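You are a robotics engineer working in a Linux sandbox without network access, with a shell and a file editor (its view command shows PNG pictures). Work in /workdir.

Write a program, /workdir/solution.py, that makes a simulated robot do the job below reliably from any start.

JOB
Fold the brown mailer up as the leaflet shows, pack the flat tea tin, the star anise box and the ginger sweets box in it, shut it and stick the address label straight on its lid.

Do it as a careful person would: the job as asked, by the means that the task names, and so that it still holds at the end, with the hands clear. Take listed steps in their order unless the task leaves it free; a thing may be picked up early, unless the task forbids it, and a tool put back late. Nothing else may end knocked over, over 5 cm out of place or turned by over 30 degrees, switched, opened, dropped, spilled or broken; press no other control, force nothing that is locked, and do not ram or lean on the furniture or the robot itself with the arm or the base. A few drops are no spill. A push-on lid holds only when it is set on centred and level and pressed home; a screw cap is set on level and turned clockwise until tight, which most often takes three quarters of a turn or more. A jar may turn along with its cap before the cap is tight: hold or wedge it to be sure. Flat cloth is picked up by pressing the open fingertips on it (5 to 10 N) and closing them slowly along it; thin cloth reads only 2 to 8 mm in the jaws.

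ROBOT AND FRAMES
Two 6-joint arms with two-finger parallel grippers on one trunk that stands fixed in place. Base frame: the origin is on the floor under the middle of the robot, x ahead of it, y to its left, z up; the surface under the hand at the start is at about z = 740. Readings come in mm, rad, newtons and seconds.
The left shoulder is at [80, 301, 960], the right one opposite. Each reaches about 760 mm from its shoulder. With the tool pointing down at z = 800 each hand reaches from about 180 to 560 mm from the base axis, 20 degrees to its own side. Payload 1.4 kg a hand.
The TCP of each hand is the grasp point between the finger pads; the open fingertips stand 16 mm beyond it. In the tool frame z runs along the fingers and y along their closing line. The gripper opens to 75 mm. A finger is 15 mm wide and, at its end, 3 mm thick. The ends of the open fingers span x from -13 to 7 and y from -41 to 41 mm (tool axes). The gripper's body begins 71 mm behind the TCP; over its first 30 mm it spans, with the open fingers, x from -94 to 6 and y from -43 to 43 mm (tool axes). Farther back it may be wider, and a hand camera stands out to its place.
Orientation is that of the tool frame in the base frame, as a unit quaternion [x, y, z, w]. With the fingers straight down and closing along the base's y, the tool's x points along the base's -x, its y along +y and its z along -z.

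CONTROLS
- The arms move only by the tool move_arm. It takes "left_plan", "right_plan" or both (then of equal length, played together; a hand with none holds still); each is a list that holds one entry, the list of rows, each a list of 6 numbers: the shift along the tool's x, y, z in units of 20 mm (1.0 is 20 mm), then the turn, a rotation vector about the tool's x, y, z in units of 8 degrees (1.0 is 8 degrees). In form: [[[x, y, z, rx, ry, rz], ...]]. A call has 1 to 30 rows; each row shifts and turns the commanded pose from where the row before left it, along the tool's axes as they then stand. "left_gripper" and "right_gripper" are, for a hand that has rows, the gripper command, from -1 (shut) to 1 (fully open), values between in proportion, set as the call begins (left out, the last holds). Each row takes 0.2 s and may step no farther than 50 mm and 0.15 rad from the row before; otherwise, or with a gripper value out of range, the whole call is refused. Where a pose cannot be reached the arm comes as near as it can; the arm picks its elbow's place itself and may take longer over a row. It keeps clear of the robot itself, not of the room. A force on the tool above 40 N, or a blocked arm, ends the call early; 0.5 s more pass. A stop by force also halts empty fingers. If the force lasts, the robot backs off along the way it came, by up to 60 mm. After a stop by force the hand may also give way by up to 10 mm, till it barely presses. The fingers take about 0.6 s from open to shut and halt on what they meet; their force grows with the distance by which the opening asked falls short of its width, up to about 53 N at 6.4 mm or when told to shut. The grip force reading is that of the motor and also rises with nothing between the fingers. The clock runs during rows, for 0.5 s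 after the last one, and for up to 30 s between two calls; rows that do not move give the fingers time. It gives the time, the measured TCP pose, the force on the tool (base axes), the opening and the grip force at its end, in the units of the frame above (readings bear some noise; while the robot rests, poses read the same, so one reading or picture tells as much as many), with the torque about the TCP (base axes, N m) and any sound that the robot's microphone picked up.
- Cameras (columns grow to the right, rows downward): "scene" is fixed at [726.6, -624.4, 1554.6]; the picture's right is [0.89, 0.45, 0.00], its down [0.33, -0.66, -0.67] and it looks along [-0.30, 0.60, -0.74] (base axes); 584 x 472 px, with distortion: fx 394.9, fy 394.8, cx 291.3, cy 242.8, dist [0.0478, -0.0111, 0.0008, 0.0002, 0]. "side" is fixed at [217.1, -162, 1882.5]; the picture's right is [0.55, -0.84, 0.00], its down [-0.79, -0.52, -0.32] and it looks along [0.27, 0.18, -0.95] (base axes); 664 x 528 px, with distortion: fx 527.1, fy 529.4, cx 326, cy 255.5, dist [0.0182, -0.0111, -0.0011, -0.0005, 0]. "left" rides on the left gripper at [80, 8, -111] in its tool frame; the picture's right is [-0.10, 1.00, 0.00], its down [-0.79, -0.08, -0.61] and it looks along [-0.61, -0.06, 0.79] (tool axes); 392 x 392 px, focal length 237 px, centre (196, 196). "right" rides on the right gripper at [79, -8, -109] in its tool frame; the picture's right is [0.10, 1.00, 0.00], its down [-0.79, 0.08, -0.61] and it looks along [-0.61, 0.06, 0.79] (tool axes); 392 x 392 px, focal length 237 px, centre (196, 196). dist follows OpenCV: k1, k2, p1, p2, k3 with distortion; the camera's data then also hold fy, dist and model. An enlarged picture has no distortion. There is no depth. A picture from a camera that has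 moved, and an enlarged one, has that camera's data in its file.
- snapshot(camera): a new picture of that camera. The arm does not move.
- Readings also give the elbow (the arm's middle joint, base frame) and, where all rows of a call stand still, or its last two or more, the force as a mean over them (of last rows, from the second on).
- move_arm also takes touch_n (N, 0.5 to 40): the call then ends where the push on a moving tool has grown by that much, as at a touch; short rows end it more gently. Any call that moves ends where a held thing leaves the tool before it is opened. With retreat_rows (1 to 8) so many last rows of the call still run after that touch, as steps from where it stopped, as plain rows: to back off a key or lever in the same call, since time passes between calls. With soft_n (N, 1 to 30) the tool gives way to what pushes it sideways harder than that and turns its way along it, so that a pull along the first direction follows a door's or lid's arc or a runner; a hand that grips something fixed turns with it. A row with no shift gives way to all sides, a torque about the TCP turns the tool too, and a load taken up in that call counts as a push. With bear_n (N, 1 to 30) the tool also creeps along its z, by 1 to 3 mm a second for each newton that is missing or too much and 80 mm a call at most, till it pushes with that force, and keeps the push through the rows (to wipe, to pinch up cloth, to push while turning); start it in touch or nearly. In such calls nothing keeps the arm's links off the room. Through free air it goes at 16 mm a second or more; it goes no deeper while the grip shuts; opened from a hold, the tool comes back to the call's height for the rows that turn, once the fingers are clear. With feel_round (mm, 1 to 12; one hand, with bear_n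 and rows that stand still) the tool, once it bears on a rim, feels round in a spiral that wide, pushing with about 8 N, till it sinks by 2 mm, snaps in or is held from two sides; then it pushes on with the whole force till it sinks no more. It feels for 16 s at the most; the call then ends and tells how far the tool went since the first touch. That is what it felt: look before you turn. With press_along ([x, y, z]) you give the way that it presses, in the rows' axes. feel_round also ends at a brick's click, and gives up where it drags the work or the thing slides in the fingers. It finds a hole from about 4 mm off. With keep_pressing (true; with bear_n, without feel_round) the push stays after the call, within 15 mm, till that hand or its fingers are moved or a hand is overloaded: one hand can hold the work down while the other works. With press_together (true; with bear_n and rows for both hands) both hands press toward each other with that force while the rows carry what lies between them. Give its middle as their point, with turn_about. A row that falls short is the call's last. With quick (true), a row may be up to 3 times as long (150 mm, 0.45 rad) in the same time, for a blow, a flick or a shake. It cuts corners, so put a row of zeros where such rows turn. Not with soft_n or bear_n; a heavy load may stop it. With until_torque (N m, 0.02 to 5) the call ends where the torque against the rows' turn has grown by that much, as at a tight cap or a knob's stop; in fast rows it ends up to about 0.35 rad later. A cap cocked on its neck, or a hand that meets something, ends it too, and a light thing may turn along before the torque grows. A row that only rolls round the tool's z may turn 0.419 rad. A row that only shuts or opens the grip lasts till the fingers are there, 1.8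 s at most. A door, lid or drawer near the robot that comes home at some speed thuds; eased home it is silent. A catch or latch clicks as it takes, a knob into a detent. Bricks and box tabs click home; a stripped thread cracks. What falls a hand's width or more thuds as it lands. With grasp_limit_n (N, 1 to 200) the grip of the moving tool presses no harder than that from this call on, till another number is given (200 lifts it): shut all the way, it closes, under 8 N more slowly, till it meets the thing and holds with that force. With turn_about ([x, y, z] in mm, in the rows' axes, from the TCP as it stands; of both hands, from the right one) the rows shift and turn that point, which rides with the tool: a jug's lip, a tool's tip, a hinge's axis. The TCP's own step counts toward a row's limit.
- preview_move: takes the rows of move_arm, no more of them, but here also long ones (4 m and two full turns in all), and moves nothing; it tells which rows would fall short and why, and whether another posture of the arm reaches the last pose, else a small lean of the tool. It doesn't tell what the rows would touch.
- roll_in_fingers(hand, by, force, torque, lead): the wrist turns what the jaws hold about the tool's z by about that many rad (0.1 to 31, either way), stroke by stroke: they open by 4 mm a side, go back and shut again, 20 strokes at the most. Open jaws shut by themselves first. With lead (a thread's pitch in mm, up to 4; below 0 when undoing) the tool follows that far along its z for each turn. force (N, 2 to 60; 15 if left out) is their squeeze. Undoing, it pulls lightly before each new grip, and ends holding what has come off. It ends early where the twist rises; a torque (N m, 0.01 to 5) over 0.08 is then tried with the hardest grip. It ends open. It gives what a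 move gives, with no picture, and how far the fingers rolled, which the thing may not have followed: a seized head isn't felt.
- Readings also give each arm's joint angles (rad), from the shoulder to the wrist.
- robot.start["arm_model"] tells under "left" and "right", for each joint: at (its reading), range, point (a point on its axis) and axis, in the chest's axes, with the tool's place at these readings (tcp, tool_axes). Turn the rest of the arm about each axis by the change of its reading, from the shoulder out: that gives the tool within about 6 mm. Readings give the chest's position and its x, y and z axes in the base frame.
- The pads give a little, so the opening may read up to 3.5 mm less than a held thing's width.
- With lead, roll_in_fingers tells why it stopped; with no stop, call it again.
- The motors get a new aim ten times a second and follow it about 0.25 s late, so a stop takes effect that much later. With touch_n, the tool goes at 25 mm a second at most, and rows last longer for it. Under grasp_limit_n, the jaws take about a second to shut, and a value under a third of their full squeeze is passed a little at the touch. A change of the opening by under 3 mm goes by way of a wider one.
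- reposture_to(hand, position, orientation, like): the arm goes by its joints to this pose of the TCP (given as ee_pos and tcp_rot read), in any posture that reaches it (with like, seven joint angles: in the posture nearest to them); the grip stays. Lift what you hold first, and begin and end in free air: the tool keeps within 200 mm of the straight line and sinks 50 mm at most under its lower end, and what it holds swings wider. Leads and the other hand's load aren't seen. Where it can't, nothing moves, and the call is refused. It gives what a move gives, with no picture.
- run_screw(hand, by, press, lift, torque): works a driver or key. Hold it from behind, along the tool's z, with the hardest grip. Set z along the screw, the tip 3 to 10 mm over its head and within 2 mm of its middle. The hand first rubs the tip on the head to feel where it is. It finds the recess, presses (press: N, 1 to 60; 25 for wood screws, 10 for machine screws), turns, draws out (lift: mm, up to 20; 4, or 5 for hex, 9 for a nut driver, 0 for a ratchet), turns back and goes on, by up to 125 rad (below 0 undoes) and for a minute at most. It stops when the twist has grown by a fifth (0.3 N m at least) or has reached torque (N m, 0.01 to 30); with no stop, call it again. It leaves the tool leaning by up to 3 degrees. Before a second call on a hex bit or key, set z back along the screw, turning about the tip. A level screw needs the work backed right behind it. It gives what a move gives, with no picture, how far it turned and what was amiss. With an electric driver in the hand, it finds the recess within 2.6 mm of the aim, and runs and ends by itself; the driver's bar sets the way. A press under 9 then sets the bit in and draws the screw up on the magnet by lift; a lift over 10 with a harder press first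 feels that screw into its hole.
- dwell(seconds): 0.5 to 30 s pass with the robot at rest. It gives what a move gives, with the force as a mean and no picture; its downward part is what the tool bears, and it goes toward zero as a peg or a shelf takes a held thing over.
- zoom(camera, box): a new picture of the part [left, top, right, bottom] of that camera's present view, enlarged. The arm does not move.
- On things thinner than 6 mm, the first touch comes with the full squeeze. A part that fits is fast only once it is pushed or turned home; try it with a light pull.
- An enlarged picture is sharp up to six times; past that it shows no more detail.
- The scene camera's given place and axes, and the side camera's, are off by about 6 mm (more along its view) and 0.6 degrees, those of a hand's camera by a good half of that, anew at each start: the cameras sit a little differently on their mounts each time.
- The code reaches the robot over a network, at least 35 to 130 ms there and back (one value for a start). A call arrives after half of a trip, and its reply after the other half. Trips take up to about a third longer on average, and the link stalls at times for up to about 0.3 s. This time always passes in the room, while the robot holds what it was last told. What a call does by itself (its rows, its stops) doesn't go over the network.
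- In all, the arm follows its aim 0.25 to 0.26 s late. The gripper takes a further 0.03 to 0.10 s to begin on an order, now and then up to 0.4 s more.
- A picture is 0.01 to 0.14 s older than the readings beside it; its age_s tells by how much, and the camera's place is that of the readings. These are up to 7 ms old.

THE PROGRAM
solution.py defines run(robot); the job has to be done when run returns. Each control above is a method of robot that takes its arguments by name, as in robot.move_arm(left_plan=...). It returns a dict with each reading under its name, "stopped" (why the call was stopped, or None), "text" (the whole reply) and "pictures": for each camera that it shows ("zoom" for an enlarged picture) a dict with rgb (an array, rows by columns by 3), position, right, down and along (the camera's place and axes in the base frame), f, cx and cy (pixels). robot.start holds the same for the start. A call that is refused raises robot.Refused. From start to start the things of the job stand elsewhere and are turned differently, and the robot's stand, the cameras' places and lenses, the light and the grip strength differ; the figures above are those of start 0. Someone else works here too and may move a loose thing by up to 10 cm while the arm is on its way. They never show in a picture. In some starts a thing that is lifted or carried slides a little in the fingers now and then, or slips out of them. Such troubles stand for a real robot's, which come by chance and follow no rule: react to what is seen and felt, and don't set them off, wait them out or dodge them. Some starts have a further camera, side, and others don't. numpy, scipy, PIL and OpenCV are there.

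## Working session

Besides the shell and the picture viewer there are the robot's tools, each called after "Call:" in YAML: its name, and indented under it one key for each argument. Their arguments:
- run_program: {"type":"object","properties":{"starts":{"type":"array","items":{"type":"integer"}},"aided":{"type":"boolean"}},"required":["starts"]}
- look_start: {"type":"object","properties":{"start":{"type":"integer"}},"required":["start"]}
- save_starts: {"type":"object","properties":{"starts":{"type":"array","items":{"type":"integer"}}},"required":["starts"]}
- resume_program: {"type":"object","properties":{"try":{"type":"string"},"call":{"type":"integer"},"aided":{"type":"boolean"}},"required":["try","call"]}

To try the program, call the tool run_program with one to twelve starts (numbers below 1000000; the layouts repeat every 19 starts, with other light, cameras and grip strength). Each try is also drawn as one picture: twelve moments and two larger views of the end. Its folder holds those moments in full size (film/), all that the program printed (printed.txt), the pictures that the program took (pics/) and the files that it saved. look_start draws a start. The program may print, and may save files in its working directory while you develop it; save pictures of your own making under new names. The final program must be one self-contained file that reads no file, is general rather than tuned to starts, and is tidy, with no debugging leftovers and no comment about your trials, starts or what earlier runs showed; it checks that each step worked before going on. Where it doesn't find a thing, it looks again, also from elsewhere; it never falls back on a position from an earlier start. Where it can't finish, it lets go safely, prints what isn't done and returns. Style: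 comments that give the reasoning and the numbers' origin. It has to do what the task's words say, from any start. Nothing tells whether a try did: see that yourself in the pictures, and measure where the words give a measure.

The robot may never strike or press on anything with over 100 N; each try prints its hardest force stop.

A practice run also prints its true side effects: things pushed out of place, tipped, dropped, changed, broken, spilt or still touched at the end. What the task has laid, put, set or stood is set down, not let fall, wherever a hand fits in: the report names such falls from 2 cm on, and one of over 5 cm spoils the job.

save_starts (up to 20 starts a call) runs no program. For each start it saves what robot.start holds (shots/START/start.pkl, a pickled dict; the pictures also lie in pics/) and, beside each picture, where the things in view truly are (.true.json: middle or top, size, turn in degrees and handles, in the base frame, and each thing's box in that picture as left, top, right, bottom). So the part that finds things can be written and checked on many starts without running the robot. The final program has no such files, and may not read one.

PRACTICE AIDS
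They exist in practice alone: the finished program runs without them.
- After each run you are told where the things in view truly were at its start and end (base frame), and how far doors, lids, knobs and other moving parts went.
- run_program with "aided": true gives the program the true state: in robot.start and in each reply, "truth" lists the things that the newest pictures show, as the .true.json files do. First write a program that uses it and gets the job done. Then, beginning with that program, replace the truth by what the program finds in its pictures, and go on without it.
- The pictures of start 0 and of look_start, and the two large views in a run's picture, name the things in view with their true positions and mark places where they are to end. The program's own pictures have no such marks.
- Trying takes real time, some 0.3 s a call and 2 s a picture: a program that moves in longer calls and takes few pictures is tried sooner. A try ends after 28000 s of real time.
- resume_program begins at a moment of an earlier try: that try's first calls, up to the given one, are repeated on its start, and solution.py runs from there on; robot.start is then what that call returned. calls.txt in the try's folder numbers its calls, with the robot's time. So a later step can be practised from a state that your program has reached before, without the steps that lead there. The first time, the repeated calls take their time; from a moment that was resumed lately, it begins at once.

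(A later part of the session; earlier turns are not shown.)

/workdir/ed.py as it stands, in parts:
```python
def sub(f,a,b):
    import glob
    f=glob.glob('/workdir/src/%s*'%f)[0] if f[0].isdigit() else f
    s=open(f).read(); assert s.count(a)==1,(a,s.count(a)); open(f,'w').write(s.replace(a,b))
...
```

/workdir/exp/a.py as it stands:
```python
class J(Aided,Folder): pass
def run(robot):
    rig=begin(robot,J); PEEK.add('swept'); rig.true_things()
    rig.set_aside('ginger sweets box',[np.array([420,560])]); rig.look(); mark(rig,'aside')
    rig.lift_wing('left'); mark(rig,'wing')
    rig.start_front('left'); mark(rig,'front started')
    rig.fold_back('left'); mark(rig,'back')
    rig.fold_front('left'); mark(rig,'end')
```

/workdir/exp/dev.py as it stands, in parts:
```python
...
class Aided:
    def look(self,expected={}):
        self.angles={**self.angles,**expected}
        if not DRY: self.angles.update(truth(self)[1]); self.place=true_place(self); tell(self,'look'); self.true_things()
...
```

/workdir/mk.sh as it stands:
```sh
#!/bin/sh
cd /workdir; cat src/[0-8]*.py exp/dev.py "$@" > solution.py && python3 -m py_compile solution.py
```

```bash
cd /workdir && cat src/40*.py src/45*.py
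```

```text
# ---------------------------------------------------------------- where a hand truly is

TIP = np.array([2.0, 0.0, 16.0])
# N m per rad, from how far each joint trails its aim under a known force.
JOINT_STIFFNESS = np.array([300.0, 400.0, 250.0, 22.0, 18.0, 10.0])


def gravity_torques(T, points, axes):
    """The torque (N m) of the arm's own weight at each joint, from rough masses of its links."""
    masses = np.array([0.0, 1.5, 1.0, 0.5, 0.4, 0.55])[:, None]
    p = np.moveaxis(points, -2, 0)
    centres = np.stack([p[0], (p[1] + p[2]) / 2, (p[2] + p[3]) / 2, 0.3 * p[3] + 0.7 * p[4] + 50 * axes[..., 4, :],
                        p[4], T[..., :3, :] @ (-44, 0, -95, 1)], -2)
    beyond = np.triu(np.ones((6, 6)))
    levers = beyond @ (masses * centres) - (beyond @ masses) * points
    return 9.81e-3 * (levers[..., 0] * axes[..., 1] - levers[..., 1] * axes[..., 0])


def pressing(side, T, force):
    """The pose to aim at so that the soft joints leave the tool at T and its tip pushes with this force."""
    q = joints_for(side, T)[0]
    there, points, axes = linkage(side, q)
    torques = np.sum(axes * np.cross(apply(T, TIP) - points, force), 1) / 1000
    return linkage(side, q + torques / JOINT_STIFFNESS)[0] @ inverse(there) @ T


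class Arm:
    """One arm: the pose that it was last told, and a model of how its true pose differs from its readings."""

    # The model's terms with their usual size and spread: zero errors of the joints, their give per N m,
    # their play, shift and tilt of the arm's base, shift and turn of the camera on its mount.
    USUAL = np.r_[np.zeros(6), np.radians([0, .02, .02, .25, .25, 0, 0, 0, 0, .15, .08, 0]), np.zeros(11)]
    SPREAD = np.r_[np.radians([1.5, 1.2, 1.2, 2.5, 2.5, 2.5, 0, .05, .08, .25, .25, 0, 0, .03, .03, .15, .1, 0]),
                   10, 10, 6, np.radians([1.2, 1.5]), 3, 3, 4, np.radians([.4, .4, .4])]
    # What play is left over from one picture to the next, mostly at the two joints that gravity doesn't load.
    PLAY = np.radians([.07, .02, .02, .05, .08, .15])

    def __init__(self, side, reply):
        self.side = side
        self.terms = self.USUAL.copy()
        self.sightings = []
        self.take(reply)
        self.aim = self.read
        self.mount = None

    def take(self, reply):
        self.read = pose(reply[self.side + "_ee_pos"], Rotation.from_quat(reply[self.side + "_tcp_rot"]).as_matrix())
        self.opening = reply[self.side + "_opening"]
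        self.force = np.array(reply[self.side + "_force"])

    def base(self, terms):
        foot = ARM_BASE[self.side] + SHOULDER_Z * Z
        return pose(foot) @ twist(np.r_[terms[18:23], 0]) @ pose(-foot)

    def joint_errors(self, q, terms):
        load = gravity_torques(*linkage(self.side, q))
        return terms[:6] + terms[6:12] * load + terms[12:18] * np.tanh(load / 0.05)

    def true_of(self, read, terms=None):
        terms = self.terms if terms is None else terms
        q = joints_for(self.side, read)[0]
        # The last factor restores what the linkage can't, for a pose just out of its reach.
        return (self.base(terms) @ linkage(self.side, q + self.joint_errors(q + terms[:6], terms))[0]
                @ np.linalg.inv(linkage(self.side, q)[0]) @ read)

    def joints(self, T):
        """The joint readings that put the tool truly at T, and the least room (degrees) that they leave."""
        q, room = joints_for(self.side, inverse(self.base(self.terms)) @ T)
        q = q - self.joint_errors(q, self.terms)
        return q, min(room, np.degrees(min((q - JOINT_LOW).min(), (JOINT_HIGH - q).min())))

    def read_of(self, T):
        return linkage(self.side, self.joints(T)[0])[0]

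    @property
    def pose(self):
        return self.true_of(self.read)

    @property
    def goal(self):
        return self.true_of(self.aim)

    def camera(self, read=None, terms=None):
        terms = self.terms if terms is None else terms
        return self.true_of(self.read if read is None else read, terms) @ self.mount @ twist(terms[23:])

    def learn(self, camera, information):
        """Refit the model, given one more true pose of the camera."""
        _, points, axes = linkage(self.side, joints_for(self.side, self.read)[0])
        play = np.c_[np.cross(axes, camera[:3, 3] - points) @ camera[:3, :3], axes @ camera[:3, :3]].T * self.PLAY
        noise = np.linalg.inv(information) + play @ play.T + np.diag([.1, .1, .1, 3e-4, 3e-4, 3e-4]) ** 2
        self.sightings.append((self.read, inverse(camera), np.linalg.inv(np.linalg.cholesky(noise))))
        reads, seen, weights = map(np.array, zip(*self.sightings))

        def misfit(x):
            D = seen @ self.camera(reads, self.USUAL + self.SPREAD * x)
            offs = np.c_[D[:, :3, 3], Rotation.from_matrix(D[:, :3, :3]).as_rotvec()]
            return np.r_[(weights @ offs[..., None]).ravel(), x]

        first = (self.terms - self.USUAL) / np.maximum(self.SPREAD, 1e-12)
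        fit = least_squares(misfit, first, loss="soft_l1", f_scale=2.5, max_nfev=12)
        self.terms = self.USUAL + self.SPREAD * fit.x
        return np.sqrt(np.mean(fit.fun[:-len(first)] ** 2))


# ---------------------------------------------------------------- keeping clear

def hand_balls():
    """The hand as balls (x, y, z, radius, share of the opening), from the figures given and pictures of it."""
    balls = []
    # A finger is a wedge of 15 degrees whose one edge runs straight while the other flares toward -x.
    for z, back in ((13.5, -3), (8, -8), (2, -13), (-6, -19), (-16, -27), (-28, -37), (-41, -52), (-54, -80)):
        r = max(2.5, 1.25 + 0.15 * (16 - z))
        for x in np.linspace(7 - r, back, int(np.ceil((7 - r - back) / (2.2 * r))) + 1):
            balls += [(x, s * (1.25 + 0.15 * (16 - z)), z, r, s / 2) for s in (1, -1)]
    balls += [(x, y, -80, 15, 0) for x in (-8, -32, -56, -80) for y in (-29, 0, 29)]
    balls += [(-44, 0, z, 32, 0) for z in (-112, -140, -166)] + [(-80, 0, -108, 18, 0)]
    balls += [(x, 0, -111, 12, 0) for x in (0, 20, 40, 60)] + [(80, 0, -111, 24, 0)]
    return np.array(balls)


HAND_BALLS = hand_balls()
# So many balls come first that make up the fingers' ends, which may touch the work.
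FINGER_ENDS = int((HAND_BALLS[:, 2] > -20).sum())
# The clearance that each ball would like: little at the fingertips, whose place is known best.
ELBOW_ROOM = np.r_[np.minimum(4 + 0.2 * (16 - HAND_BALLS[:, 2]), 20), [25] * 12]
# The skin of the shut fingers' ends.
FINGER_SKIN = np.array([(x, y, 16 - s) for s in np.arange(0, 40, 2.0) for x in np.linspace(-3 - 0.84 * s, 7, 3 + int(s / 10))
                        for y in (-2.6 - 0.27 * s, 2.6 + 0.27 * s)])


def arm_balls(side, T, opening):
    """Middles and radii of balls that cover the whole arm with its tool at T (one pose or many)."""
    _, p, axes = linkage(side, joints_for(side, T)[0])
    local = HAND_BALLS[:, :3] + np.outer(HAND_BALLS[:, 4] * opening, Y)
    hand = local @ np.swapaxes(T[..., :3, :3], -1, -2) + T[..., None, :3, 3]
    p, lean = np.moveaxis(p, -2, 0), axes[..., 4, :]
    wrist = [p[4] + 62 * lean, (p[3] + p[4]) / 2 + 40 * lean]
    links = [p[k] + t * (p[k + 1] - p[k]) for k in (1, 2) for t in (0.2, 0.4, 0.6, 0.8, 1.0)]
    return np.concatenate([hand, np.stack(wrist + links, -2)], -2), np.r_[HAND_BALLS[:, 3], [40] * 12]


class Prism:
    """An obstacle: a convex outline in the frame T, between two heights."""

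    def __init__(self, T, outline, low, high):
        self.frame, self.half = T @ pose((0, 0, (low + high) / 2)), (high - low) / 2
        self.outline = cv2.convexHull(np.array(outline, np.float32))[:, 0]
        edges = np.roll(self.outline, -1, 0) - self.outline
        self.normals = edges[:, ::-1] * (1, -1) / np.linalg.norm(edges, axis=1, keepdims=True)
        self.offsets = np.sum(self.normals * self.outline, 1)

    def distance(self, points):
        local = apply(inverse(self.frame), points.reshape(-1, 3)).T
        aside, above = (self.normals @ local[:2] - self.offsets[:, None]).max(0), abs(local[2]) - self.half
        outside = np.sqrt(np.maximum(aside, 0) ** 2 + np.maximum(above, 0) ** 2)
        return (outside + np.minimum(np.maximum(aside, above), 0)).reshape(points.shape[:-1])


class Balls:
    """An arm as an obstacle to the other one."""

    def __init__(self, middles, radii):
        self.groups = [(cKDTree(middles[radii == r]), r) for r in np.unique(radii[radii > 11.9])]
        self.groups += [(cKDTree(middles[(radii > low) & (radii <= high)]), high - 1) for low, high in ((0, 5), (5, 11.9))]
        self.all = cKDTree(middles)

    def distance(self, points):
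        distance = np.full(points.shape[:-1], 80.0)
        near = self.all.query(points, distance_upper_bound=120, eps=0.2)[0] < 120
        distance[near] = np.min([tree.query(points[near])[0] - r for tree, r in self.groups], 0)
        return distance


def block(T, low, high):
    return Prism(T, [(x, y) for x in (low[0], high[0]) for y in (low[1], high[1])], low[2], high[2])


def panel_prisms(place, angles):
    return {name: Prism(place @ move, PANELS[name][3], 0, CARD) for name, move in folded(angles).items()}


def clearance(side, T, opening, obstacles):
    middles, radii = arm_balls(side, T, opening)
    return np.min([(o.distance(middles) - radii).min(-1) for o in obstacles.values()], 0)


def strain(side, poses, opening, obstacles, touching=()):
    """A cost for each pose: 0 with room all round, about 1 for each thing that it grazes, and far more for a clash."""
    room = joints_for(side, poses)[1]
    cost = np.where(room < 0, 1e4, 1.5 * np.maximum(1 - room / 22, 0) ** 2 + np.maximum(8 - room, 0) ** 2)
    middles, radii = arm_balls(side, poses[room >= 0], opening)
    for name, obstacle in obstacles.items():
        clear = obstacle.distance(middles) - radii
        clear[:, :FINGER_ENDS] += 99 * (name in touching)
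        near = np.clip(1 - clear / ELBOW_ROOM, 0, 1) ** 2
        cost[room >= 0] += 2 * near[:, FINGER_ENDS:].max(1) + near[:, :FINGER_ENDS].max(1) + np.maximum(-clear, 0).sum(1)
    return cost


def stances():
    """Orientations of a hand about 14 degrees apart that point level or down, and the neighbours of each."""
    axes = [spin(2, a) @ spin(1, np.radians(90 + dip)) @ spin(2, np.radians(np.arange(0, 360, 15)))
            for dip in (90, 78, 66, 54, 43, 32, 21, 10)
            for a in np.linspace(0, 2 * np.pi, int(26 * np.cos(np.radians(dip))) + 1, endpoint=False)]
    axes = np.concatenate(axes)
    apart, neighbours = cKDTree(axes.reshape(-1, 9)).query(axes.reshape(-1, 9), 24)
    return axes, neighbours, np.degrees(apart / np.sqrt(2))


STANCES, NEIGHBOURS, APART = stances()

# The table, the slab that carries the arms and the mast on it, with the room that the robot keeps round them.
FURNITURE = {"table": block(np.eye(4), (-500, -2000, 0), (2000, 2000, TABLE_Z)),
             "slab": block(np.eye(4), (-70, -430, 810), (182, 430, 870)),
             "mast": block(np.eye(4), (-100, -60, 0), (40, 60, 1700))}
```

```bash
cd /workdir && cat src/50*.py
```

```text
# ---------------------------------------------------------------- moving

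class Trouble(Exception):
    """A step did not come off."""


SIDES = ("left", "right")
OTHER = {"left": "right", "right": "left"}


def hand(tip, pointing, edge, opening=0.0, finger=0):
    """The tool pose with the fingertips (or finger +1 or -1 alone) at tip, and the fingers' straight edge toward edge."""
    z = unit(pointing)
    x = unit(edge - z * np.dot(edge, z))
    axes = np.c_[x, np.cross(z, x), z]
    return pose(np.asarray(tip, float) - axes @ (TIP + finger * opening / 2 * Y), axes)


class Rig:
    """Both arms, moved in true poses."""

    def __init__(self, robot):
        self.robot = robot
        self.arms = {side: Arm(side, robot.start) for side in SIDES}
        self.random = np.random.default_rng(0)
        self.heard = ""
        self.holding = {}
        # What is known of the room: the mailer's place and crease angles, and the other things as obstacles.
        self.place, self.angles, self.things, self.goods = None, {}, {}, {}

    def obstacles(self, side, place=None, angles=None):
        other = self.arms[OTHER[side]]
        found = {**FURNITURE, **self.things, "arm": Balls(*arm_balls(other.side, other.pose, other.opening))}
        if self.place is not None:
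            found.update(panel_prisms(self.place if place is None else place, angles or self.angles))
        return found

    def call(self, control, **arguments):
        reply = getattr(self.robot, control)(**arguments)
        for arm in self.arms.values():
            arm.take(reply)
        self.heard += reply["text"]
        return reply

    def move(self, paths, step=20.0, swing=7.0, openings=None, **options):
        """Take each hand in paths through its true poses, all in step. Tells whether they ran to the end."""
        paths = {side: [self.arms[side].goal] + list(path) for side, path in paths.items()}
        aims = {side: [] for side in paths}
        for k in range(1, max(map(len, paths.values()))):
            legs = {side: (path[min(k, len(path)) - 1], path[min(k, len(path) - 1)]) for side, path in paths.items()}
            n = int(np.ceil(max(max(np.divide(gap(*leg), (step, swing))) for leg in legs.values()) + 1e-6))
            for side, leg in legs.items():
                aims[side] += [self.arms[side].read_of(blend(*leg, (i + 1) / n)) for i in range(n)]
        for first in range(0, len(aims[side]), 30):
            arguments = dict(options)
            for side in paths:
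                poses = [self.arms[side].aim] + aims[side][first:first + 30]
                steps = [inverse(A) @ B for A, B in zip(poses, poses[1:])]
                arguments[side + "_plan"] = [[np.r_[D[:3, 3] / 20, np.degrees(rotvec(D)) / 8].tolist() for D in steps]]
                if side in (openings or {}):
                    arguments[side + "_gripper"] = float(np.clip(openings[side] / 37.5 - 1, -1, 1))
            reply = self.call("move_arm", **arguments)
            cut_short = bool(reply["stopped"]) or "out of reach" in reply["text"]
            for side in paths:
                self.arms[side].aim = self.arms[side].read if cut_short else aims[side][first:first + 30][-1]
            if cut_short:
                return False
        return True

    def go(self, side, *poses, opening=None, **options):
        return self.move({side: poses}, openings=None if opening is None else {side: opening}, **options)

    def set_opening(self, side, opening, **options):
        self.go(side, self.arms[side].goal, opening=opening, **options)

    def hand_view(self, side):
        arm = self.arms[side]
        view = View(self.robot.snapshot(camera=side)["pictures"][side])
        if arm.mount is None:
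            arm.mount = inverse(arm.read) @ view.given
        view.camera = arm.camera()
        return view

    def route(self, side, start, end, opening, margin=12.0):
        """Tool poses that lead from start to end clear of all obstacles; None if none is found.

        It tries the straight way in joint angles, then grows a tree from either end (RRT-connect).
        """
        arm, obstacles = self.arms[side], self.obstacles(side)
        base = arm.base(arm.terms)

        def tool(q):
            return base @ linkage(side, q)[0]

        ends = [joints_for(side, inverse(base) @ T)[0] for T in (start, end)]
        low = np.minimum.reduce([JOINT_LOW + 0.07 + [0, 0, 0.45, 0, 0, 0], *ends])
        high = np.maximum.reduce([JOINT_HIGH - 0.07, *ends])
        # About how far the hand goes for one rad of each joint.
        lever = np.array([400, 400, 350, 230, 170, 90])
        # An end may lie nearer to things than the margin; the way has to draw clear from there.
        at_ends = np.minimum(clearance(side, tool(np.array(ends)), opening, obstacles), margin) - 0.5

        def free(a, b):
            q = np.linspace(a, b, int(np.linalg.norm((b - a) * lever) / 8) + 2)
            needed = (at_ends + 0.12 * np.linalg.norm((q[:, None] - ends) * lever, axis=2)).min(1)
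            return (clearance(side, tool(q), opening, obstacles) >= np.minimum(needed, margin)).all()

        way = ends if free(*ends) else None
        trees = [([q], [None]) for q in ends]
        for k in range(2500):
            if way:
                break
            middle = ends[0] + self.random.uniform() * (ends[1] - ends[0])
            sample = np.clip(middle + self.random.normal(0, [.25, .3, .35, .45, .45, .5]) - [0, .2, 0, 0, 0, 0], low, high)
            nodes, parents = trees[k % 2]
            near = int(np.argmin(np.linalg.norm((np.array(nodes) - sample) * lever, axis=1)))
            stride = self.random.uniform(20, 140) / np.linalg.norm((sample - nodes[near]) * lever)
            q = nodes[near] + (sample - nodes[near]) * min(1.0, stride)
            if not free(nodes[near], q):
                continue
            nodes.append(q)
            parents.append(near)
            far = int(np.argmin(np.linalg.norm((np.array(trees[1 - k % 2][0]) - q) * lever, axis=1)))
            if free(q, trees[1 - k % 2][0][far]):
                halves = []
                for (nodes, parents), i in zip(trees, (far, -1) if k % 2 else (-1, far)):
                    halves.append([])
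                    while i is not None:
                        halves[-1].append(nodes[i])
                        i = parents[i]
                way = halves[0][::-1] + halves[1]
        if not way:
            return None

        def spaced(way):
            return [way[0]] + [q for a, b in zip(way, way[1:])
                               for q in np.linspace(a, b, int(np.linalg.norm((b - a) * lever) / 32) + 2)[1:]]

        for _ in range(2 * (len(way) > 2)):
            dense, way = spaced(way)[::-1], [way[-1]]
            while len(dense) > 1:
                reach = next((i for i in range(len(dense) - 1, 1, -1) if free(dense[0], dense[i])), 1)
                way.append(dense[reach])
                dense = dense[reach:]
        return [tool(q) for q in spaced(way)[1:]]

    def travel(self, side, end, opening=None):
        arm = self.arms[side]
        if arm.joints(end)[1] < 0:
            raise Trouble(f"the {side} hand can't reach {end[:3, 3].round()}")
        way = self.route(side, arm.goal, end, max(arm.opening, opening or 0))
        if way is None or not self.go(side, *way, opening=opening, step=42.0, swing=8.2):
            raise Trouble(f"the {side} hand found no way to {end[:3, 3].round()}")

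    def calibrate(self, side, count=12):
        """Learn the arm's errors from pictures of the flat blank, taken in postures that differ as much as may be."""
        arm, place = self.arms[side], self.place
        view = self.hand_view(side)
        edge = apply(place, BLANK_EDGE[0])
        steep = STANCES[STANCES[:, 2, 2] < -0.3]
        poses = pose(self.random.uniform((-220, -220, 45), (220, 220, 160), (20000, 3)) + place[:3, 3],
                     self.random.choice(steep, 20000))

        def shows_blank(T):
            # The lower half of the picture is filled by the gripper.
            pixels = view.project(edge, T @ arm.mount)
            pixels = pixels[(abs(pixels - (196, 105)) < (180, 92)).all(1)]
            return len(pixels) >= 130 and np.linalg.eigvalsh(np.cov(pixels.T))[0] >= 42 ** 2

        poses = np.array([T for T in poses[joints_for(side, poses)[1] > 8] if shows_blank(T)]).reshape(-1, 4, 4)
        stations = poses[clearance(side, poses, 75, self.obstacles(side)) > 28][:200]
        if len(stations) < count:
            raise Trouble(f"the {side} hand can't get a view of the blank")
        postures = joints_for(side, stations)[0] * [2.5, 1.5, 1, 1, 1.5, 1]
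        chosen = [int(np.argmax(stations[:, 2, 3]))]
        while len(chosen) < count + 6:
            chosen.append(int(np.argmax(np.linalg.norm(postures[:, None] - postures[chosen], axis=2).min(1))))
        order, rest = chosen[:1], chosen[1:count]
        while rest:
            order.append(min(rest, key=lambda i: abs(postures[i] - postures[order[-1]]).max()))
            rest.remove(order[-1])
        for i in order + chosen[count:]:
            if len(arm.sightings) >= count:
                break
            way = self.route(side, arm.goal, stations[i], 75, margin=25)
            if way is None or not self.go(side, *way, way[-1], opening=75, step=42.0, swing=8.2):
                continue
            view = self.hand_view(side)
            reaches = (30, 20, 10, 5, 3, 2) if len(arm.sightings) < 3 else (12, 6, 3, 2)
            fit = camera_from_blank(view, inverse(place) @ view.camera, reaches)
            if fit:
                arm.learn(place @ fit[0], fit[1])
        if len(arm.sightings) < count - 4:
            raise Trouble(f"the {side} hand's camera can't make out the blank")


PARKED = {side: hand((215, s * 440, 930), toward(s * 10, -75), -toward(s * 10)) for side, s in (("left", 1), ("right", -1))}
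```

```bash
cd /workdir && cat src/60*.py
```

```text
# ---------------------------------------------------------------- what the hands do to the card

def springs_back_to(angle):
    """Where a crease comes to rest after it was held at this angle for CREEP seconds; its first 12 degrees are elastic."""
    return 0.66 * (angle - 12)


CREEP = 8.0
OUTER, INNER = -1, 1


def touch_poses(frame, panel, spot, face, gap=0.0):
    """For each stance, the pose at which the shut fingers touch one face of a panel, their tips over spot.

    Where the fingers cross the panel's edge and touch with their side, the tips stand off the face; that costs.
    """
    prism = Prism(np.eye(4), PANELS[panel][3], 0, CARD)
    skin = (FINGER_SKIN - TIP) @ np.swapaxes(frame[:3, :3].T @ STANCES, 1, 2)
    over = ((skin[..., :2] + spot) @ prism.normals.T - prism.offsets).max(2) < 0
    heights = np.where(over, -face * skin[..., 2], -9)
    stand_off, contact = heights.max(1), skin[np.arange(len(skin)), heights.argmax(1)]
    tips = apply(frame, (*spot, CARD / 2) + np.outer(face * (CARD / 2 + stand_off + gap), Z))
    sunk = np.maximum(TABLE_Z - tips[:, 2] - (STANCES[:, 2] @ (FINGER_SKIN - TIP).T).min(1), 0)
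    cost = (stand_off / 16) ** 2 + np.sum((contact[:, :2] / 45) ** 2, 1) + (sunk / 2) ** 2
    return pose(tips + np.outer(sunk, Z) - STANCES @ TIP, STANCES), cost


def drawn_back(T, distance):
    """Along the middle of the fingers' taper, so that they stay within the room they took up."""
    return T @ pose(distance * unit((-0.36, 0, -1)))


def cheapest_way(costs):
    """One stance for each station, such that their costs and the turning between them are least."""
    total, came_from = costs[0], []
    for cost in costs[1:]:
        ways = total[NEIGHBOURS] + 0.12 * (APART > 0) + (APART / 40) ** 2
        came_from.append(NEIGHBOURS[np.arange(len(total)), ways.argmin(1)])
        total = ways.min(1) + cost
    way = [int(total.argmin())]
    for links in came_from[::-1]:
        way.append(links[way[-1]])
    return way[::-1]


class Hands(Rig):
    def checked(self, side, costs, what):
        note("plan", side, what, np.round(costs, 1))
        if max(costs) > 30:
            raise Trouble(f"the {side} hand has no room to {what}")

    def press_pose(self, side, panel, spots, states=(), lean=35.0):
        """Where to press a panel on the table, leaning away from the other hand and clear of the mailer in all states."""
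        frame = self.place @ folded(self.angles)[panel]
        poses, cost = map(np.concatenate, zip(*[touch_poses(frame, panel, spot, INNER) for spot in spots]))
        wish = toward(-100 if side == "right" else 100, 90 - lean)
        cost += 6 * (1 - poses[:, :3, :3] @ unit((-0.36, 0, -1)) @ wish)
        worst = np.zeros(len(cost))
        for k, state in enumerate([(self.place, self.angles), *states[::-2]]):
            keep = np.argsort(cost + worst)[:500 if k > 1 else 2500]
            poses, cost = poses[keep], cost[keep]
            worst = np.maximum(worst[keep], strain(side, poses, 0, self.obstacles(side, *state), (panel, "table")))
        best = np.argmin(cost + worst)
        self.checked(side, [(cost + worst)[best]], f"hold the {panel} down")
        return poses[best]

    def hold(self, side, panel, spots, states=(), force=15.0, lean=35.0):
        self.let_go(side)
        T = self.press_pose(side, panel, spots, states, lean)
        self.travel(side, drawn_back(T, 20), opening=0)
        self.go(side, pose(4 * Z) @ T, T, pressing(side, T, -force * Z), step=7, swing=3)
        self.holding[side] = T

    def let_go(self, side):
        if side in self.holding:
            T = self.arms[side].pose
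            del self.holding[side]
            self.go(side, T, pose(4 * Z) @ T, drawn_back(T, 25), step=12)

    def park(self, *sides):
        for side in sides:
            self.let_go(side)
            self.travel(side, PARKED[side])

    def sweep(self, side, panel, spots, states, push, back_to=0, face=OUTER, wait=CREEP, held_to=None, start=None):
        """Push a panel through a run of states (place, angles) with the shut fingers, wait, and ease it back to a station.

        The first state is the panel's rest; spots are where the fingers touch it first and later; push is the force needed.
        """
        stations, forces = [], []
        for k, (place, angles) in enumerate(states):
            frame = place @ folded(angles)[panel]
            poses, cost = touch_poses(frame, panel, spots[min(k, len(spots) - 1)], face, gap=0 if k else 3.0)
            cost[cost < 9] += strain(side, poses[cost < 9], 0, self.obstacles(side, place, angles), (panel, "table"))
            cost[cost >= 9] *= 1.5
            stations.append((poses, cost))
            forces.append(-face * push * min(k, 1) * frame[:3, 2])
        if start is not None:
            stations[0] = np.tile(start, (len(STANCES), 1, 1)), 30 * np.sum((STANCES - start[:3, :3]) ** 2, (1, 2))
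        way = cheapest_way([cost for _, cost in stations])
        self.checked(side, [cost[i] for (_, cost), i in zip(stations, way)], f"fold the {panel}")
        path = [poses[i] for (poses, _), i in zip(stations, way)]
        note("path", path, side, states, [cost[i] for (_, cost), i in zip(stations, way)])
        if start is None:
            self.travel(side, drawn_back(path[0], 25), opening=0)
        self.go(side, path[0], step=8)
        note("under", side)
        aims = [pressing(side, T, force) for T, force in zip(path, forces)]
        self.go(side, *aims[:held_to], step=10, swing=5)
        if held_to:
            note("held", side)
            rest, self.angles = self.angles, states[held_to - 1][1]
            self.park(OTHER[side])
            self.angles = rest
            note("free", side)
            self.go(side, *aims[held_to:], step=10, swing=5)
        note("swept", side)
        if wait:
            self.call("dwell", seconds=wait)
        stays = start is not None and not back_to
        self.go(side, *path[back_to:][::-1], drawn_back(path[back_to], 0 if stays else 25), step=16)

    def pry_wing(self, side, s, overtravel):
        """Lift a wing off the table by the friction of one fingertip against its cut edge, till the crease takes a set."""
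        def path(skew, dip, finger, press):
            pointing = toward(90 + s * 90 + skew, -dip)
            edge = finger * np.cross(pointing, Z)
            arc = [(8, 76), (-0.4, 70)] + [(a, 60.3 - press * (1 - a / 110)) for a in range(0, 46, 5)]
            return [self.place @ hand((s * (81.4 + r * np.cos(np.radians(a))), 197, 1 + r * np.sin(np.radians(a))),
                                      pointing, edge, 24, finger) for a, r in arc]

        obstacles = self.obstacles(side)
        choices = [(skew, dip, finger) for skew in range(-30, 31, 6) for dip in (30, 35, 40) for finger in (1, -1)]
        costs = [strain(side, np.array(path(*c, overtravel))[::2], 24, obstacles, obstacles).max()
                 + (c[0] / 22) ** 2 + ((c[1] - 33) / 9) ** 2 for c in choices]
        self.checked(side, [min(costs)], "lift a wing")
        note("pry", choices[int(np.argmin(costs))])
        way = path(*choices[int(np.argmin(costs))], overtravel)
        self.travel(side, way[0], opening=24)
        self.go(side, way[1], way[2], step=4)
        note("push", side)
        self.go(side, *way[3:], *6 * way[-1:], step=6)
        note("up", side)
        self.go(side, way[-1] @ pose(-35 * Z), step=12)
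        axes = way[0][:3, :3]
        return [pose(apply(self.place, (s * x, 197, z)) - axes @ TIP, axes) for x, z in ((160, 15), (152, 2.2), (132, 2.2))]

    def drag(self, goal):
        """One stroke of sliding the flat blank to a place, under the fingertips of both hands."""
        poses = {}
        for side, s in (("left", 1), ("right", -1)):
            wish = apply(inverse(blend(self.place, goal, 0.5)), (430, goal[1, 3] + s * 125, TABLE_Z))[:2]
            _, panel, spot = min((np.linalg.norm(spot - wish), name, tuple(spot)) for name, spot in PRESS_SPOTS)
            self.hold(side, panel, [spot], force=9, lean=20)
            poses[side] = self.arms[side].pose
        steps = [blend(self.place, goal, t) @ inverse(self.place) for t in np.linspace(0.1, 1, 10)]
        ends = {side: [pose(apply(D @ T, TIP) - apply(T, TIP)) @ T for D in steps] for side, T in poses.items()}
        self.move({side: [pressing(side, T, -9 * Z) for T in ends[side]] for side in SIDES}, step=12)
        # The soft wrists trail behind: make up for that, then take the side load off again.
        for _ in range(3):
            lags = {side: (apply(ends[side][-1], TIP) - apply(arm.pose, TIP)) * (1, 1, 0) for side, arm in self.arms.items()}
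            note("lag", lags)
            if max(map(np.linalg.norm, lags.values())) > 3:
                self.move({side: [pose(lags[side]) @ arm.goal] for side, arm in self.arms.items()}, step=6)
        self.move({side: [pressing(side, arm.pose, -9 * Z)] for side, arm in self.arms.items()})
        for side in SIDES:
            self.let_go(side)


PRESS_SPOTS = [(name, np.array([x, y], float)) for name, panel in PANELS.items()
               for x in range(-225, 226, 15) for y in range(-120, 300, 15)
               if cv2.pointPolygonTest(np.array(panel[3], np.float32), (x, y), True) > 16]
```

```bash
cd /workdir && cat src/65*.py src/70*.py exp/dev.py dry.py
```

```text
# ---------------------------------------------------------------- the goods

GOODS = {"star anise box": np.array([46.0, 75.0, 16.0]), "ginger sweets box": np.array([48.0, 80.0, 16.0]),
         "flat tea tin": np.array([52.0, 85.0, 17.0])}


def good_prism(name, T):
    """A good's frame lies under the middle of its base, with y along its length."""
    return block(T, GOODS[name] * (-0.5, -0.5, 0), GOODS[name] * (0.5, 0.5, 1))


def good_grasp(tilt, cant=0.0, along=0.0):
    """Across the width, leaning by tilt toward the camera's side, the lowest fingertip corner 2.5 mm over the base."""
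    height = 2.5 + 5 * abs(np.sin(np.radians(tilt))) + 33 * abs(np.sin(np.radians(cant)))
    return pose((0, along, height)) @ turn(Y, cant) @ hand((0, 0, 0), toward(90, tilt - 90), -Y)


class Packer(Hands):
    def set_aside(self, name, spots):
        side, wide = "left", GOODS[name][0] + 18
        self.things.pop(name, None)
        obstacles = self.obstacles(side)
        grasps = [good_grasp(tilt, cant) for tilt in (-15, 0, 15, 30, 45) for cant in (0, -5, 5)]
        grasps += [turn(Z, 180) @ G for G in grasps]
        costs = strain(side, self.goods[name] @ np.array(grasps), wide, obstacles, ["table"]) + np.tile((0, 1, 1), 10)
        self.checked(side, [costs.min()], "grasp the " + name)
        G = grasps[costs.argmin()]
        goals = np.array([level_pose(*spot, TABLE_Z, heading(spot - ARM_BASE[side][:2]) + yaw) for spot in spots for yaw in (90, -90)])
        goal = goals[strain(side, goals @ G, 75, obstacles, ["table"]).argmin()]
        T = self.goods[name] @ G
        self.travel(side, pose(35 * Z) @ T, opening=wide)
        self.go(side, T, step=10)
        self.set_opening(side, 0, grasp_limit_n=25)
        note("gripped", side)
        self.go(side, pose(35 * Z) @ T, step=12)
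        self.travel(side, pose(35 * Z) @ goal @ G)
        self.go(side, pose(-Z) @ goal @ G, step=10)
        self.set_opening(side, wide, grasp_limit_n=200)
        self.go(side, pose(35 * Z) @ goal @ G)
        self.goods[name] = goal
        self.things[name] = good_prism(name, goal)


# ---------------------------------------------------------------- folding the tray

SIGN = {"left": -1, "right": 1}


class Folder(Packer):
    def bent(self, **angles):
        return self.place, {**self.angles, **{name.replace("_", " "): a for name, a in angles.items()}}

    def tipped(self, panel, angles):
        """The state in which a panel next to the floor stays flat on the table and all the rest rises."""
        angles = {**self.angles, **angles}
        return self.place @ inverse(folded(angles)[panel]), angles

    def lift_wing(self, side):
        s, wing = SIGN[side], side + " wing"
        for overtravel in (10, 12, 8, 14, 10, 12):
            self.hold(OTHER[side], "lid", [(-s * x, 195) for x in (0, 25, 50)], force=16)
            way_in, before = self.pry_wing(side, s, overtravel), self.place
            self.look({wing: 12})
            if self.angles[wing] > 7.5:
                self.go(side, *(self.place @ inverse(before) @ way_in), opening=0, step=7)
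                return
        raise Trouble("no edge of the blank came off the table")

    def start_front(self, side):
        s, wing = SIGN[side], side + " wing"
        sag = {wing: self.angles[wing] + 5, "lid": 3, "back": 6}
        states = [self.bent()] + [self.tipped("front", {**sag, "front": a}) for a in range(0, 46, 5)]
        states[1:1] = [self.bent(**{name: (a + self.angles.get(name, 0)) / 2 for name, a in sag.items()})]
        self.hold(OTHER[side], "front", [(s * 30, -80)], states)
        self.sweep(side, wing, [(s * x, 197) for x in (134, 128, 122)], states, 1.7, start=self.arms[side].goal)
        self.look({"front": 20})

    def fold_back(self, side):
        s, wing = SIGN[side], side + " wing"
        rest = self.angles[wing]
        states = [self.bent(), self.bent(**{wing: rest + 3, "lid": 2, "back": 4})]
        states += [self.bent(**{wing: rest + 6, "lid": 6, "back": a}) for a in np.linspace(12, 140, 14)]
        self.hold(OTHER[side], "floor", [(-s * x, y) for x, y in ((40, -10), (20, -10))], states[:-2], force=18, lean=50)
        self.sweep(side, wing, [(s * x, 197) for x in (134, 128, 120)], states, 2.4, back_to=7, held_to=-2,
                   start=self.arms[side].goal)
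        self.look({"back": 84})

    def fold_front(self, side):
        s = SIGN[side]
        for spot, end in (((-s * 30, -20), 105), ((-s * 35, 18), 140)):
            states = [self.bent(front=a) for a in np.linspace(self.angles["front"], end, 8)]
            self.hold(OTHER[side], "floor", [spot], states, force=18, lean=45)
            back_to = sum(angles["front"] < springs_back_to(end) - 6 for _, angles in states[1:])
            self.sweep(side, "front", [(s * 35, -118), (s * 35, -114)], states, 6, back_to, wait=CREEP * (end > 120))
            self.look({"front": springs_back_to(end)})

# ======== development harness
import pickle,time,os,glob,io,itertools
np.set_printoptions(suppress=True,precision=1,linewidth=200)
NAMES={'front wall':'front','back wall':'back','lid':'lid','tuck flap':'flap'}
for s_ in('left','right'): NAMES.update({s_+' outer wall':s_+' wall',s_+' wall top':s_+' rim',s_+' inner wall':s_+' liner',s_+' lid wing':s_+' wing',s_+' front ear':s_+' front ear',s_+' back ear':s_+' back ear'})
DRY=False; RIG=None; QUIET=set(); PEEK=set(); ANG={}
class Spy:
    """logs calls; keeps the last truth"""
    def __init__(s,robot): s._r=robot; s.start=robot.start; s.Refused=robot.Refused; s.last=robot.start; s.n=0; s.t=robot.start.get('time',0); s.hook=None
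    def __getattr__(s,name):
        def f(**kw):
            if s.hook: s.hook()
            r=getattr(s._r,name)(**kw); s.n+=1
            if 'time' in r:
                s.last=r; s.t=r['time']; ANG.update(truth(RIG)[1])
                ex=[l for l in r['text'].split('\n') if l and not l.startswith(('left_','right_','chest','time','stops so far')) and 'joints allow' not in l]
                if ex: print(f'  #{s.n}',' | '.join(ex).replace(' (the readings are from after the stop); the commanded pose is now the measured one','')[:200])
            return r
        return f
def truth(rig):
    ang={};B=None
    for t in rig.robot.last.get('truth',[]):
        if t['name']=='brown mailer': B=t
        elif t['name'][13:] in NAMES: ang[NAMES[t['name'][13:]]]=t['now']
    return B,ang
def thing(rig,name): return next((t for t in rig.robot.last.get('truth',[]) if name in t['name']),None)
def true_place(rig):
    t,ang=truth(rig); F=folded(ang)
    P=[(np.zeros(2),t['centre'][:2])]
    for u in rig.robot.last['truth']:
        n=NAMES.get(u['name'][13:])
        if n:
            p=PANELS[n][0]; ok=True
            while p!='floor': ok&=p in ang; p=PANELS[p][0]
            if ok: P.append((apply(F[n],(*PANELS[n][1],1.4))[:2]+(apply(F[n],[0,{'ear':94.3*(-1 if 'front' in n else 1),'ing':184.3}.get(n[-3:],0),0])-apply(F[n],[0,0,0]))[:2],u['pivot'][:2]))
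    a=np.array([p[0] for p in P]);b=np.array([p[1] for p in P])
    r=least_squares(lambda x:np.r_[(apply(level_pose(x[0],x[1],0,x[2]),np.c_[a,0*a[:,0]])[:,:2]-b).ravel(),wrap(x[2]-t['yaw'])],[*t['centre'][:2],t['yaw']])
    return level_pose(r.x[0],r.x[1],740,r.x[2])
def short(n): return ''.join(w[0].upper() for w in n.split()[:-1])+n.split()[-1]
def fmt(v): return ','.join('%.0f'%x for x in v)
TOLD={}
def tell(rig,label='',side=None,full=False):
    if DRY: return
    t,ang=truth(rig); s=f'#{rig.robot.n} {label}:'
    if t:
        b=f" box {fmt(t['centre'])} y{t['yaw']:.0f}"+(f" tilt{t['tilt']}" if t['tilt'] else '')
        if full or b.replace('742','741')!=TOLD.get('box'): s+=b
        TOLD['box']=b.replace('742','741')
    for n,a in sorted(ANG.items()):
        if abs(a-(0 if full else TOLD.get(n,0)))>=1: s+=f' {short(n)}={a:.0f}'; TOLD[n]=a
    for h in ([side] if isinstance(side,str) else side or []):
        a=rig.arms[h]; B=inverse(rig.place)
        s+=f' |{h[0]} tip {fmt(apply(B@a.pose,TIP))} err {fmt(apply(B@a.pose,TIP)-apply(B@a.goal,TIP))} F {fmt(B[:3,:3]@a.force)}'+(f' op {a.opening}' if a.opening else '')
    print(s)
def stance(T):
    z=T[:3,2]; hd=heading(z); dip=np.degrees(np.arcsin(-z[2])); A=aimed((0,0,0),hd,dip)
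    return '%.0f/%.0f/%.0f'%(hd,dip,np.degrees(np.arctan2(T[:3,0]@A[:3,1],T[:3,0]@A[:3,0])))
def note(label,*a):
    if label in PEEK and not DRY: peek(RIG)
    if label in QUIET: return
    if label=='path': print('   ',' '.join(k for k,_ in itertools.groupby(map(stance,a[0]))),*([] if max(a[3])<3 else ['WHY',why(a[1],a[0][np.argmax(a[3])],RIG.obstacles(a[1],*a[2][np.argmax(a[3])]))]))
    elif label=='plan':
        if max(a[2])>1.5: print('   ',a[0][0],a[1],'cost max %.1f at %d, mean %.1f'%(max(a[2]),np.argmax(a[2]),np.mean(a[2])))
    elif len(a)==1 and isinstance(a[0],(str,tuple)) and (a[0] in SIDES or a[0]==SIDES): tell(RIG,label,a[0])
    else: print('   ',label,*a)
def zoom_at(rig,name,P,rad):
    v=rig.fixed[name]; u=v.project(P); w=v.K[0,0]*rad/np.linalg.norm(P-v.camera[:3,3]); H,W=v.shape
    return rig.robot.zoom(camera=name,box=[float(np.clip(x,0,m)) for x,m in zip([u[0]-w*1.24,u[1]-w,u[0]+w*1.24,u[1]+w],[W,H,W,H])])
def peek(rig,p=(0,20,70),rad=200,cams=('scene',)):
    for c in cams: zoom_at(rig,c,apply(rig.place,p),rad)
def key(r): return '%.1f_%s_%s'%(r['time'],'_'.join('%.0f'%x for x in r['left_ee_pos']),'_'.join('%.0f'%x for x in r['right_ee_pos']))
def freeze(o):
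    if isinstance(o,dict): return {k:freeze(v) for k,v in o.items()}
    if isinstance(o,(list,tuple)): return type(o)(map(freeze,o))
    if type(o).__name__ in('Arm','View','Prism'): return {'__c':type(o).__name__,**freeze({k:v for k,v in o.__dict__.items() if k!='rgb'})}
    return o
def thaw(o):
    if isinstance(o,dict):
        d={k:thaw(v) for k,v in o.items()}
        if '__c' not in d: return d
        c=globals()[d.pop('__c')]; x=c.__new__(c); x.__dict__.update(d); return x
    if isinstance(o,(list,tuple)): return type(o)(map(thaw,o))
    return o
def begin(robot,cls):
    global RIG
    spy=Spy(robot); RIG=rig=cls(spy); rig.resumed=False
    if robot.start.get('time',1)>0:
        r=robot.start; want=np.r_[r['time']*3,r['left_ee_pos'],r['right_ee_pos']]
        fs=glob.glob('/workdir/state/%d.*.pkl'%(r['time']-.45))+glob.glob('/workdir/state/%d.*.pkl'%(r['time']+.45))
        fs=sorted(fs or glob.glob('/workdir/state/*.pkl'),key=os.path.getmtime)[::-1]
        d=[np.abs(np.array([float(x) for x in os.path.basename(f)[:-4].split('_')])*[3,1,1,1,1,1,1]-want).max() for f in fs]
        n,st=pickle.load(open(fs[int(np.argmin(d))],'rb')); spy.n=n
        if min(d)>1: print('resumed at call',n,'time',r['time'],'mismatch %.1f'%min(d))
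        st=thaw(st); ANG.update(st.pop('ANG')); TOLD.update(ANG); st.pop('last_reply'); rig.__dict__.update(st); rig.resumed=True
    done=set()
    def hook(force=False):
        k=key(spy.last)
        if DRY or spy.last is robot.start or (k in done and not force): return
        done.add(k)
        st=freeze({k:v for k,v in rig.__dict__.items() if k not in('robot','heard')})
        st['last_reply']={k:v for k,v in spy.last.items() if k!='text'}; st['ANG']=ANG; pickle.dump((spy.n,st),open(f'/workdir/state/{k}.pkl','wb'))
    spy.hook=hook
    return rig
def mark(rig,label='mark'):
    rig.call('dwell',seconds=0.5); rig.robot.hook(); tell(rig,'== '+label+' t=%.0f'%rig.robot.t,full=label=='end')
def aimed(tip,hd,dip,roll=0): return hand(tip,toward(hd,-dip),toward(hd,90-dip))@turn(Z,roll,TIP)
class Aided:
    def look(self,expected={}):
        self.angles={**self.angles,**expected}
        if not DRY: self.angles.update(truth(self)[1]); self.place=true_place(self); tell(self,'look'); self.true_things()
    def true_things(self):
        for t in self.robot.last['truth']:
            if t['name']=='address label': self.things.setdefault('feeder',block(level_pose(*t['centre'][:2],740,t['yaw']),(-60,-45,0),(60,100,78)))
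            if t['name'].endswith(('box','tin')): self.goods[t['name']]=T=level_pose(*t['centre'][:2],t['foot_top_z'][0],t['yaw']); self.things[t['name']]=good_prism(t['name'],T)
    def aided_start(rig):
        rig.fixed={}
        for c in('scene','side'):
            if c in rig.robot.start['pictures']: v=View(rig.robot.start['pictures'][c]); v.shape=v.rgb.shape[:2]; rig.fixed[c]=v
        rig.look(); rig.park('right','left')
        for h in SIDES: rig.calibrate(h); rig.travel(h,PARKED[h],opening=0)
def why(side,T,obstacles,opening=0):
    m,r=arm_balls(side,T,opening); s=f'{stance(T)} room {joints_for(side,T)[1]:.0f}'
    for n,o in obstacles.items():
        c=o.distance(m)-r; i=np.argmin(np.where(c<0,c,c/ELBOW_ROOM))
        if c[i]<0.5*ELBOW_ROOM[i]: s+=f' | {n} {c[i]:.0f}@'+(fmt(HAND_BALLS[i,[0,2]]) if i<len(HAND_BALLS) else f'arm{i-len(HAND_BALLS)}')
    return s
"""dry.py RUN[:START] CALL : run solution.py against ideal kinematics from a saved state"""
import sys,re
exec(open('solution.py').read()); DRY=True
t=[float(l.split()[1]) for l in open(glob.glob(f'runs/{int(sys.argv[1].split(":")[0]):03d}_*'+('t'+sys.argv[1].split(":")[1] if ':' in sys.argv[1] else ''))[0]+'/calls.txt') if l.split()[0]==sys.argv[2]][0]
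fs=[f for f in glob.glob('state/*.pkl') if abs(float(os.path.basename(f).split('_')[0])-t)<0.45 and pickle.load(open(f,'rb'))[0]==int(sys.argv[2])]
n,st=pickle.load(open(max(fs,key=os.path.getmtime),'rb')); st=thaw(st)
class Mock:
    class Refused(Exception): pass
    def __init__(s):
        s.T={h:st['arms'][h].read for h in SIDES}; s.op={h:st['arms'][h].opening for h in SIDES}; s.t=t; s.n=n
        s.truth=st['last_reply'].get('truth',[]); s.start=s.reply(); s.T={h:st['arms'][h].aim for h in SIDES}
    def reply(s):
        r={'time':s.t,'text':'','stopped':None,'truth':s.truth,'pictures':{}}
        for h in SIDES: r.update({h+'_ee_pos':s.T[h][:3,3],h+'_tcp_rot':Rotation.from_matrix(s.T[h][:3,:3]).as_quat(),h+'_opening':s.op[h],h+'_force':[0,0,0]})
        return r
    def move_arm(s,**k):
        s.n+=1; w={}
        for i in range(len((k.get('left_plan') or k['right_plan'])[0])):
            for h in SIDES:
                if h+'_plan' in k:
                    r=np.array(k[h+'_plan'][0][i]); assert np.linalg.norm(r[:3])<2.5 and np.linalg.norm(r[3:])<1.074,r
                    s.T[h]=s.T[h]@twist(np.r_[r[:3]*20,np.radians(r[3:]*8)])
                    if h+'_gripper' in k: s.op[h]=round((k[h+'_gripper']+1)*37.5,1)
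                    v=joints_for(h,s.T[h])[1]
                    if v<0: w[h+' room']=min(w.get(h+' room',0),round(v,1))
            s.t+=.2
        if w: print(f'  !! #{s.n}',{a:float(b) for a,b in w.items()})
        s.t+=.6; return s.reply()
    def dwell(s,seconds): s.n+=1; s.t+=seconds; return s.reply()
    def zoom(s,**k): s.n+=1; return {}
t0=time.time(); m=Mock(); run(m); print('dry ok: %d calls, %.0f s, cpu %.0f'%(m.n-n,m.t-t,time.time()-t0))
```

```bash
cd /workdir && ls runs v && ls runs/019_start5 && cat zs.sh ed.py lib.py && ls start0/pics && time python3 dry.py 19:5 69
```

```text
runs:
002_start11
003_start14
004_start5
005_start1
005_start14
005_start5
006_start5
007_start5
008_start5
009_start5
010_start5
011_start5
012_start5
013_start5
014_start5
015_start5
016_start5
017_start5
018_start5
019_start5
020_start5

v:
a.png
blank.png
m0.png
m1.png
calls.txt
film
film.png
pics
printed.txt
solution.py
#!/bin/sh
# montage of the last run's zooms: zs.sh cols scale [sed-range]
cd /workdir; d=${D:-$(ls -dt runs/* | head -1)}; python3 mont.py v/a.png $1 $2 $(ls $d/pics/*.png | grep -v /000_ | sed -n "${3:-1,\$}p")
def sub(f,a,b):
    import glob
    f=glob.glob('/workdir/src/%s*'%f)[0] if f[0].isdigit() else f
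    s=open(f).read(); assert s.count(a)==1,(a,s.count(a)); open(f,'w').write(s.replace(a,b))
def between(f,a,b,new):
    import glob
    f=glob.glob('/workdir/src/%s*'%f)[0] if f[0].isdigit() else f
    s=open(f).read(); i=s.index(a); j=s.index(b,i) if b else len(s); open(f,'w').write(s[:i]+new+s[j:])
import glob
exec(''.join(open(f).read() for f in sorted(glob.glob('/workdir/src/[0-8]*.py'))+['/workdir/exp/dev.py']))
000_left.json
000_left.png
000_right.json
000_right.png
000_scene.json
000_scene.png
000_side.json
000_side.png
    pry (12, 35, 1)
    -76/35/90 -78/32/90 -72/21/90 -69/10/75 -69/10/60 -86/21/45
    r hold the floor down cost max 2.6 at 0, mean 2.6
    -76/35/90 -78/32/90 -72/21/90 -72/21/75 -72/21/60 -86/21/45
    r hold the floor down cost max 5.6 at 0, mean 5.6
    l fold the front cost max 14.8 at 0, mean 2.4
    0/54/-105 0/66/-90 -23/54/-105 -36/43/-105 WHY 0/54/-105 room 43 | table 0@4,14 | slab -30@80,-111 | front 1@-19,-6
    r hold the floor down cost max 5.0 at 0, mean 5.0
    -36/43/-135 -47/32/-150
dry ok: 54 calls, 156 s, cpu 15
real	0m16.122s
user	0m25.028s
sys	0m0.728s
```

View /workdir/start0/pics/000_scene.png

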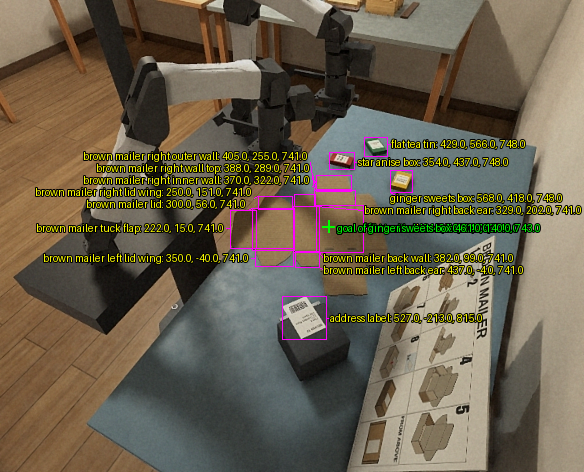

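```bash
cd /workdir && python3 - <<'E'
from ed import *
sub('70','[(s * 35, -118), (s * 35, -114)]','[(s * 70, -120), (s * 68, -114)]')
sub('70','range(0, 46, 5)','range(0, 56, 5)')
sub('70','self.look({"front": 20})','self.look({"front": 27})')
sub('60','max(costs) > 30','max(costs) > 12')
E
./mk.sh exp/a.py && python3 dry.py 19:5 69
```

```text
    pry (12, 35, 1)
    -76/35/90 -78/32/90 -72/21/90 -69/10/75 -69/10/60 -86/21/45
    r hold the floor down cost max 2.8 at 0, mean 2.8
    -76/35/90 -78/32/90 -72/21/90 -72/21/75 -72/21/60 -86/21/45
    r hold the floor down cost max 5.6 at 0, mean 5.6
    l fold the front cost max 2.2 at 0, mean 0.6
    0/78/-90 0/66/-90 0/54/-90 -18/43/-105
    r hold the floor down cost max 5.0 at 0, mean 5.0
    -45/54/-135
dry ok: 55 calls, 156 s, cpu 19
```

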